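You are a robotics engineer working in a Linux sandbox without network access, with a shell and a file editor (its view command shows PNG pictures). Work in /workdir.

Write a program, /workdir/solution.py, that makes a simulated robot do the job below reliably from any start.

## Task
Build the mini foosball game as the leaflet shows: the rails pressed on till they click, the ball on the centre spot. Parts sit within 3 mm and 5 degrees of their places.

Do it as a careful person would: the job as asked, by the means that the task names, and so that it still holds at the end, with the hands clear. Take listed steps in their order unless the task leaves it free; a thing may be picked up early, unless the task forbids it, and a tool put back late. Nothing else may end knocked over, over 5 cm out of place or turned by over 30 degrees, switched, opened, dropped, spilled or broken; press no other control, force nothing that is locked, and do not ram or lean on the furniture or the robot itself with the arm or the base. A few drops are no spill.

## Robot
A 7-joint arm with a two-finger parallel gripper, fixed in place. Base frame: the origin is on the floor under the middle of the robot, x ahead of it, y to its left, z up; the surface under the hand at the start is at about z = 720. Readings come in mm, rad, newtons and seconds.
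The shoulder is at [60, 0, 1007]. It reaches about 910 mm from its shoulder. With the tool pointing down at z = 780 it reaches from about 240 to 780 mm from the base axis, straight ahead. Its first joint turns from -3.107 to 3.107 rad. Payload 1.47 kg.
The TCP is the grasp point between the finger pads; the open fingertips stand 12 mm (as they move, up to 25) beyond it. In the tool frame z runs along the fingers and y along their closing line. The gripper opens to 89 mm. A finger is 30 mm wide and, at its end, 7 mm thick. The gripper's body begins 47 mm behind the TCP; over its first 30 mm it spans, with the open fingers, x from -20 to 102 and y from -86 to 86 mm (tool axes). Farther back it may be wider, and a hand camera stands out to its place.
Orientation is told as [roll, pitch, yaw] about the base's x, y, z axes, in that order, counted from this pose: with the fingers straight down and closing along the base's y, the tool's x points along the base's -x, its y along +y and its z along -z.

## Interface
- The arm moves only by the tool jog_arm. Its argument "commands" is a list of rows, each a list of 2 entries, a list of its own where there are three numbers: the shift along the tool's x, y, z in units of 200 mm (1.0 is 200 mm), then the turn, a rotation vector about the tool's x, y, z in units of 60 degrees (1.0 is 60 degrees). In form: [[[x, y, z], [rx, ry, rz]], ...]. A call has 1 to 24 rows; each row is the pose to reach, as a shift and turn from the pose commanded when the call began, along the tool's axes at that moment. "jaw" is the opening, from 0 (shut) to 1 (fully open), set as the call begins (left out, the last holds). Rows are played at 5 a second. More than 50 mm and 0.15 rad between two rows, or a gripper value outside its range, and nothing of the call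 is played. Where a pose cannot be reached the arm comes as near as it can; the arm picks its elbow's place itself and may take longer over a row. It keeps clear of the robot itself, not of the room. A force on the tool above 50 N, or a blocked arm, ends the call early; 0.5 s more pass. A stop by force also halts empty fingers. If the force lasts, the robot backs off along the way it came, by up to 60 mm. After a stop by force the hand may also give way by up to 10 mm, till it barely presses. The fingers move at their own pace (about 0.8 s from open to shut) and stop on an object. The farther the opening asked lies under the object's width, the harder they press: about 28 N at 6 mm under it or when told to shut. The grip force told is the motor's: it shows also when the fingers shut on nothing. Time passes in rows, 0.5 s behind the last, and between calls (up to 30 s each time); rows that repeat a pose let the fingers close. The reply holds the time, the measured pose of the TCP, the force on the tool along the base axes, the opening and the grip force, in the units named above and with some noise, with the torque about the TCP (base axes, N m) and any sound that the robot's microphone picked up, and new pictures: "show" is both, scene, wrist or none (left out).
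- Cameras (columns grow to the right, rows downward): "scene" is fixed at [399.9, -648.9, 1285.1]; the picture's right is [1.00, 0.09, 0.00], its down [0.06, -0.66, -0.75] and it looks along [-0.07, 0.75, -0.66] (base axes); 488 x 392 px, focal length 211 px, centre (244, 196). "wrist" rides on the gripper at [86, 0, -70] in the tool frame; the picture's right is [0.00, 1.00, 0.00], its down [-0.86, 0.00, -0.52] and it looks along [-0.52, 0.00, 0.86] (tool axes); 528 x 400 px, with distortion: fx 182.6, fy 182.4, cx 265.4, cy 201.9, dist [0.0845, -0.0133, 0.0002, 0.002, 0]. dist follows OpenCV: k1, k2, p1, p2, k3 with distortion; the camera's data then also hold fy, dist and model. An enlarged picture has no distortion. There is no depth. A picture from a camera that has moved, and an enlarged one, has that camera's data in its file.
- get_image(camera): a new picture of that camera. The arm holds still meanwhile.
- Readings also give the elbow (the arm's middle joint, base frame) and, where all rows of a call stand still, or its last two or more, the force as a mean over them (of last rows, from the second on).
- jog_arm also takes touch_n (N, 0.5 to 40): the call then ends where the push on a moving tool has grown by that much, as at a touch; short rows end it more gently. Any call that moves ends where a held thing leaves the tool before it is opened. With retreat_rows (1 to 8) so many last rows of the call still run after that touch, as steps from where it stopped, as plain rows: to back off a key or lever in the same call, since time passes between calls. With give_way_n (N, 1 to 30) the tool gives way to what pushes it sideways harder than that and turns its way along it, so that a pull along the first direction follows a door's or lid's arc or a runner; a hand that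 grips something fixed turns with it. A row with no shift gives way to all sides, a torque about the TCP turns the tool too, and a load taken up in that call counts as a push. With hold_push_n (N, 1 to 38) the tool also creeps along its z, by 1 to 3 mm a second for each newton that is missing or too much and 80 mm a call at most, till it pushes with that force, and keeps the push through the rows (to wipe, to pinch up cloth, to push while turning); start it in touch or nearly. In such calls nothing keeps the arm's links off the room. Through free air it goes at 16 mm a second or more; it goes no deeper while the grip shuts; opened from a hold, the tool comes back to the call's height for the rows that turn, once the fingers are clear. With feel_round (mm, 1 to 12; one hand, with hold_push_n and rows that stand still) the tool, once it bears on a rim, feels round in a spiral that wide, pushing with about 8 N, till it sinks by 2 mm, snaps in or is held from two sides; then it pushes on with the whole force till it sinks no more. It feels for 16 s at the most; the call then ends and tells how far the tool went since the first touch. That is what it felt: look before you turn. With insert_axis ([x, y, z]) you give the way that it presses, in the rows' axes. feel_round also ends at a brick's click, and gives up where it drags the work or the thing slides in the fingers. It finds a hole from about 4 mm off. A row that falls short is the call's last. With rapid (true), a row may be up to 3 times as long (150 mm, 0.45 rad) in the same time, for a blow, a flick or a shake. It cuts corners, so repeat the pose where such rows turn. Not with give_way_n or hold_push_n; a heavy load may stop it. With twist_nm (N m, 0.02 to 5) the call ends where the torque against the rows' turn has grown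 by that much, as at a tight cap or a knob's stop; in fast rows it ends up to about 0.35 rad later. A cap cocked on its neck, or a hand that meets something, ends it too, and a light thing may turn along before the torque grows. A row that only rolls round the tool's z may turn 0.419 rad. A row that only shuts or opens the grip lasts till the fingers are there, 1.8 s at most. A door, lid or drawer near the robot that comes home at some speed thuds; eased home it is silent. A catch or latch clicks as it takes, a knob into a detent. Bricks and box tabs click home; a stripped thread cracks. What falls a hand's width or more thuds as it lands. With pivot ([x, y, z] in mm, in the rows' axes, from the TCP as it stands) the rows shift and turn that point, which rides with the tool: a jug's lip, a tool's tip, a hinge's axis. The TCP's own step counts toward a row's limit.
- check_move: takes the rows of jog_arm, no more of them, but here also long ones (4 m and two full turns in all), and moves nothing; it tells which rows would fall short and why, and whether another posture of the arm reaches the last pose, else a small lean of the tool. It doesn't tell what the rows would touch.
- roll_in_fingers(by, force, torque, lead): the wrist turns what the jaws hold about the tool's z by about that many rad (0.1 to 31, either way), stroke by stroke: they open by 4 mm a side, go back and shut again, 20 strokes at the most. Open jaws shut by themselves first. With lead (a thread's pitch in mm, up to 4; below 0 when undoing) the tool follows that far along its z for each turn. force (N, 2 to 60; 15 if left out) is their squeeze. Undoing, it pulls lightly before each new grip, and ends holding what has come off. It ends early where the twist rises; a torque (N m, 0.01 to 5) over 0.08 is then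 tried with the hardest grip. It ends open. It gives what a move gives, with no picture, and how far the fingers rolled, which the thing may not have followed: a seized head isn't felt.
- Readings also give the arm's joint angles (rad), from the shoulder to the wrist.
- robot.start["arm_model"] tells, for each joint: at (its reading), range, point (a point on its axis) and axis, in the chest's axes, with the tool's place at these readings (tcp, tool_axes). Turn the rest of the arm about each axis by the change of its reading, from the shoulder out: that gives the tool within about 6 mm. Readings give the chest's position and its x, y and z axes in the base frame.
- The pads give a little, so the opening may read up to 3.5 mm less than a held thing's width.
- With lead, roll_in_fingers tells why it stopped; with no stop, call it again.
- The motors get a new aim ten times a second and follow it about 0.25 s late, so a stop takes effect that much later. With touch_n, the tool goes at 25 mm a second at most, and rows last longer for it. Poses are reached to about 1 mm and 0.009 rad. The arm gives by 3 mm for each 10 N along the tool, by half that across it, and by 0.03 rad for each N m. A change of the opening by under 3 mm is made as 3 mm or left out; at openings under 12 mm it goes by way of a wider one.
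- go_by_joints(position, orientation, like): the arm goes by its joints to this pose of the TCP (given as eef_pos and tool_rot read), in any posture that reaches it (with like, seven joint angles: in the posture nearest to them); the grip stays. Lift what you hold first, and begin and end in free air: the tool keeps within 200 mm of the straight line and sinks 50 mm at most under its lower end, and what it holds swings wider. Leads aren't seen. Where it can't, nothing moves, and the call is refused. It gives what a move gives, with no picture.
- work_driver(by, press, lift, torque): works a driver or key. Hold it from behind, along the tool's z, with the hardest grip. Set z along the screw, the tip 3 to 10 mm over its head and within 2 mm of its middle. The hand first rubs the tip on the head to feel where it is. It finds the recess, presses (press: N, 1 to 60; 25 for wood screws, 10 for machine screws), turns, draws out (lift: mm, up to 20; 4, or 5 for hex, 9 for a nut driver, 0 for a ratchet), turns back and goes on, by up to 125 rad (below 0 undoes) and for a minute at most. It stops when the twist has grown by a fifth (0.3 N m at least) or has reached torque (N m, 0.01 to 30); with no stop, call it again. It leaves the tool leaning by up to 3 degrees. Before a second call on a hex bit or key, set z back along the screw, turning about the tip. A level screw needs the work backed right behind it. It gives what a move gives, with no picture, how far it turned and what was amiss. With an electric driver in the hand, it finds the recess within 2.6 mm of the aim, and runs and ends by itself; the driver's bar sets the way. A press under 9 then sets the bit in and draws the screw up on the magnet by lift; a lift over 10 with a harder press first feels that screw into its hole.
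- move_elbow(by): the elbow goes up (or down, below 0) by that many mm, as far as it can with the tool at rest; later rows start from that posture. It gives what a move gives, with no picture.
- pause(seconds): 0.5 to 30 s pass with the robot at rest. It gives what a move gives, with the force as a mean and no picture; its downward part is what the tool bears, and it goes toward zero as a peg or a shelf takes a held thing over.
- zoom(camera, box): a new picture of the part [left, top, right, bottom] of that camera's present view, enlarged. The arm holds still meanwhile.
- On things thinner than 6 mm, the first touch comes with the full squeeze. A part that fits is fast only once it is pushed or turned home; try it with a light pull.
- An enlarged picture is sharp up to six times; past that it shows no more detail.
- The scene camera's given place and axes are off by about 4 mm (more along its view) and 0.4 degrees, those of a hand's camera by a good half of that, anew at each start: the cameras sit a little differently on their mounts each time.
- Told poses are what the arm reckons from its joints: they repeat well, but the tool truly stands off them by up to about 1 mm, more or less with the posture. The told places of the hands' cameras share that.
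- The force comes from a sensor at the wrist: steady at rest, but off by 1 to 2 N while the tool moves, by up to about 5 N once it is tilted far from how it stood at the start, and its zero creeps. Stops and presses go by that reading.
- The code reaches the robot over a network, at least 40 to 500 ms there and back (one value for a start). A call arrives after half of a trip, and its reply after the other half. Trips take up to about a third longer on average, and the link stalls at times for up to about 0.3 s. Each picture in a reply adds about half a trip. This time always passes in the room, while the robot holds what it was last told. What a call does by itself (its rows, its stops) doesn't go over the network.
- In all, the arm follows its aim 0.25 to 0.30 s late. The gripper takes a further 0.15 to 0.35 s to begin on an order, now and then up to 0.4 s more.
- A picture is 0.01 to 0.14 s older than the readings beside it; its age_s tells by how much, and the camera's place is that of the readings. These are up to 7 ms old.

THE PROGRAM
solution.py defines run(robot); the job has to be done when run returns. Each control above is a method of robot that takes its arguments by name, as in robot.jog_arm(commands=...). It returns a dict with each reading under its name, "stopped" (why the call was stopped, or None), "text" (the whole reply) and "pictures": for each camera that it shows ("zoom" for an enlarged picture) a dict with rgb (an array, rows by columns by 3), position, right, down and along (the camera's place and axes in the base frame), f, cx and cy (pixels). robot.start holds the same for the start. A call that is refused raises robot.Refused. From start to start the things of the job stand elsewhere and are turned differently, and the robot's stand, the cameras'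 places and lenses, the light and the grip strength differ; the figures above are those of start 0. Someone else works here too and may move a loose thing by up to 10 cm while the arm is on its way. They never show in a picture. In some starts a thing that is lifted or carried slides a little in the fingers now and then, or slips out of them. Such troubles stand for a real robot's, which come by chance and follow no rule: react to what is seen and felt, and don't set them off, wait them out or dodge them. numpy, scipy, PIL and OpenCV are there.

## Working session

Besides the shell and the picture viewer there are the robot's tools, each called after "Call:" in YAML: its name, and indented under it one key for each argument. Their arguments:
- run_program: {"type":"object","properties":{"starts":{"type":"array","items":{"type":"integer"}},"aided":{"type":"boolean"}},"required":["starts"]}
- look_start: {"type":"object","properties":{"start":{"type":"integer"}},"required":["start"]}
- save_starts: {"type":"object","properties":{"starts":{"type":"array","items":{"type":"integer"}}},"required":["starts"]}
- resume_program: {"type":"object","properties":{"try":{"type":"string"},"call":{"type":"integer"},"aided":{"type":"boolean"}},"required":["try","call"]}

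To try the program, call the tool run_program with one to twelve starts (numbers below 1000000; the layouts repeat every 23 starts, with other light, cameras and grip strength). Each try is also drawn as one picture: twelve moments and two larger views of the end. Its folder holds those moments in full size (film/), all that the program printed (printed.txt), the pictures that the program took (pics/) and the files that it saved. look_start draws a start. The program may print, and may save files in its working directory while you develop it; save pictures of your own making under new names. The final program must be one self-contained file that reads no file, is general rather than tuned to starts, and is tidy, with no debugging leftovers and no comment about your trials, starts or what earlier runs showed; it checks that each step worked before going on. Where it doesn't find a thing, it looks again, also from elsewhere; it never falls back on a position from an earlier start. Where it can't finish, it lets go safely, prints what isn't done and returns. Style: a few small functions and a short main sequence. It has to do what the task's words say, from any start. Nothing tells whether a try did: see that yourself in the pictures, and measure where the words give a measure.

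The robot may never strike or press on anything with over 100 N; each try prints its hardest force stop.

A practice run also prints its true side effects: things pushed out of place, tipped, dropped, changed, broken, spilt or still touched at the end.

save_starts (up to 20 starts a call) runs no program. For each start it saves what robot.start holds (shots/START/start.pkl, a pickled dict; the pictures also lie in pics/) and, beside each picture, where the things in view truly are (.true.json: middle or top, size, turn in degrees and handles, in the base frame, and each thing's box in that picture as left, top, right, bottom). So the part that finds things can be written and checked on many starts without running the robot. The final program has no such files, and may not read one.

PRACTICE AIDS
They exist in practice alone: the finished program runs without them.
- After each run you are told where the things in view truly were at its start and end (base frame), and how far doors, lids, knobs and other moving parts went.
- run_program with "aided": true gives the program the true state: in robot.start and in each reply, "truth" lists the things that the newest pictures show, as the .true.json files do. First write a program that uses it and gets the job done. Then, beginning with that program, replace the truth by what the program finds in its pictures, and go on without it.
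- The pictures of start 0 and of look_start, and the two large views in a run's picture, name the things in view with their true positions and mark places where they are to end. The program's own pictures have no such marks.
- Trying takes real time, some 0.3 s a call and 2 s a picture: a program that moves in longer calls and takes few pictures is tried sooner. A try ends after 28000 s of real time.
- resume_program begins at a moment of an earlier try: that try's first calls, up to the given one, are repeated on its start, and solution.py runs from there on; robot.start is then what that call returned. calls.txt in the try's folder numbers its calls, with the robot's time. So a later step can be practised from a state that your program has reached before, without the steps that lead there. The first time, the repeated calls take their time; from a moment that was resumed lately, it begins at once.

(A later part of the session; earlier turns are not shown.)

View /workdir/tmp/a.png

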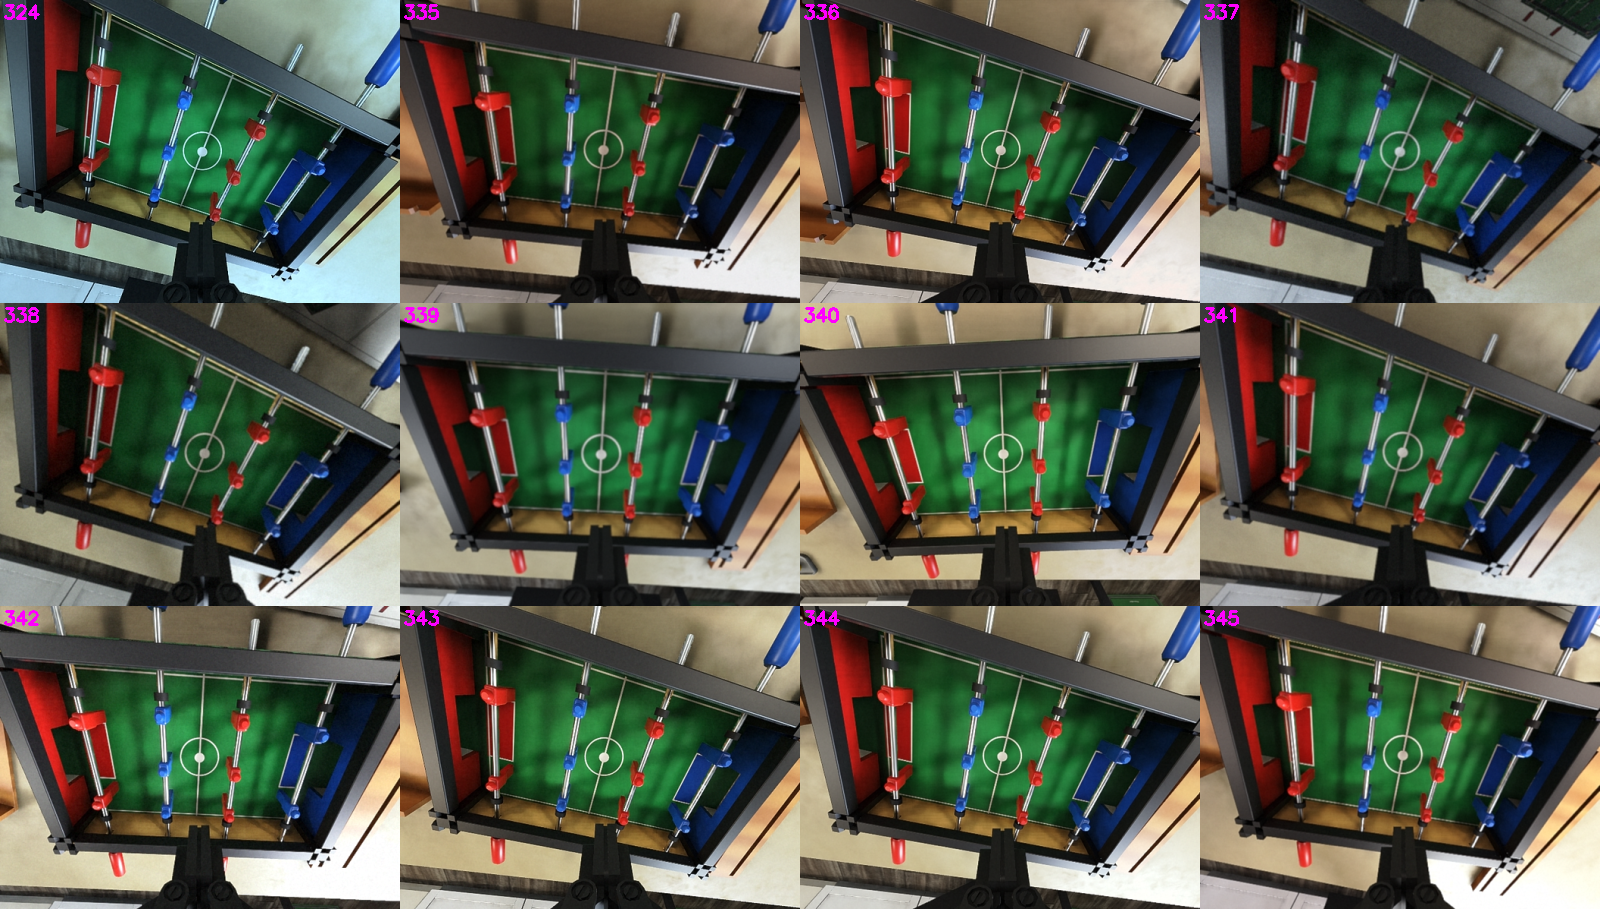

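View /workdir/tmp/b.png

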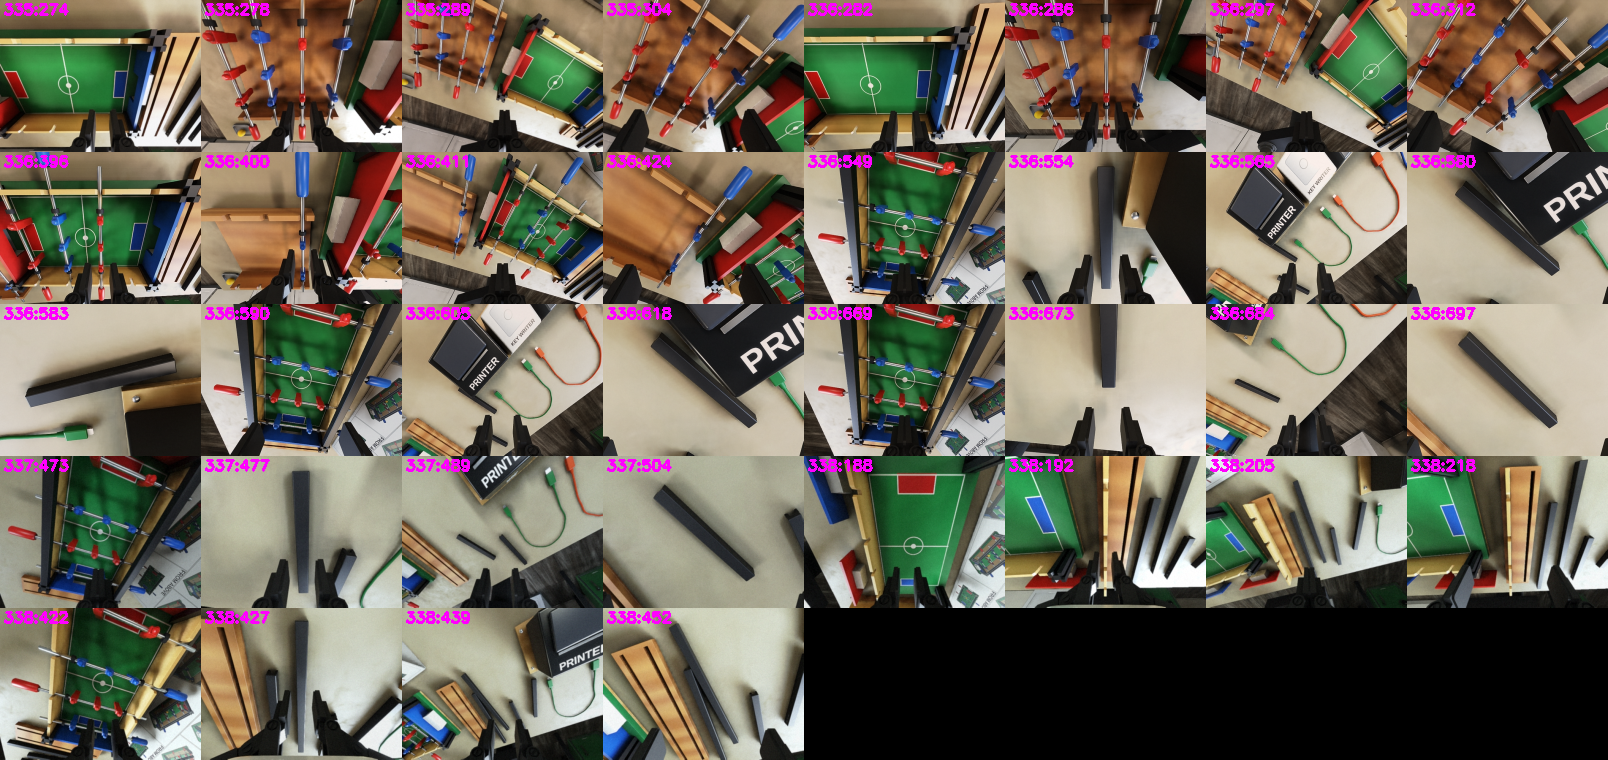

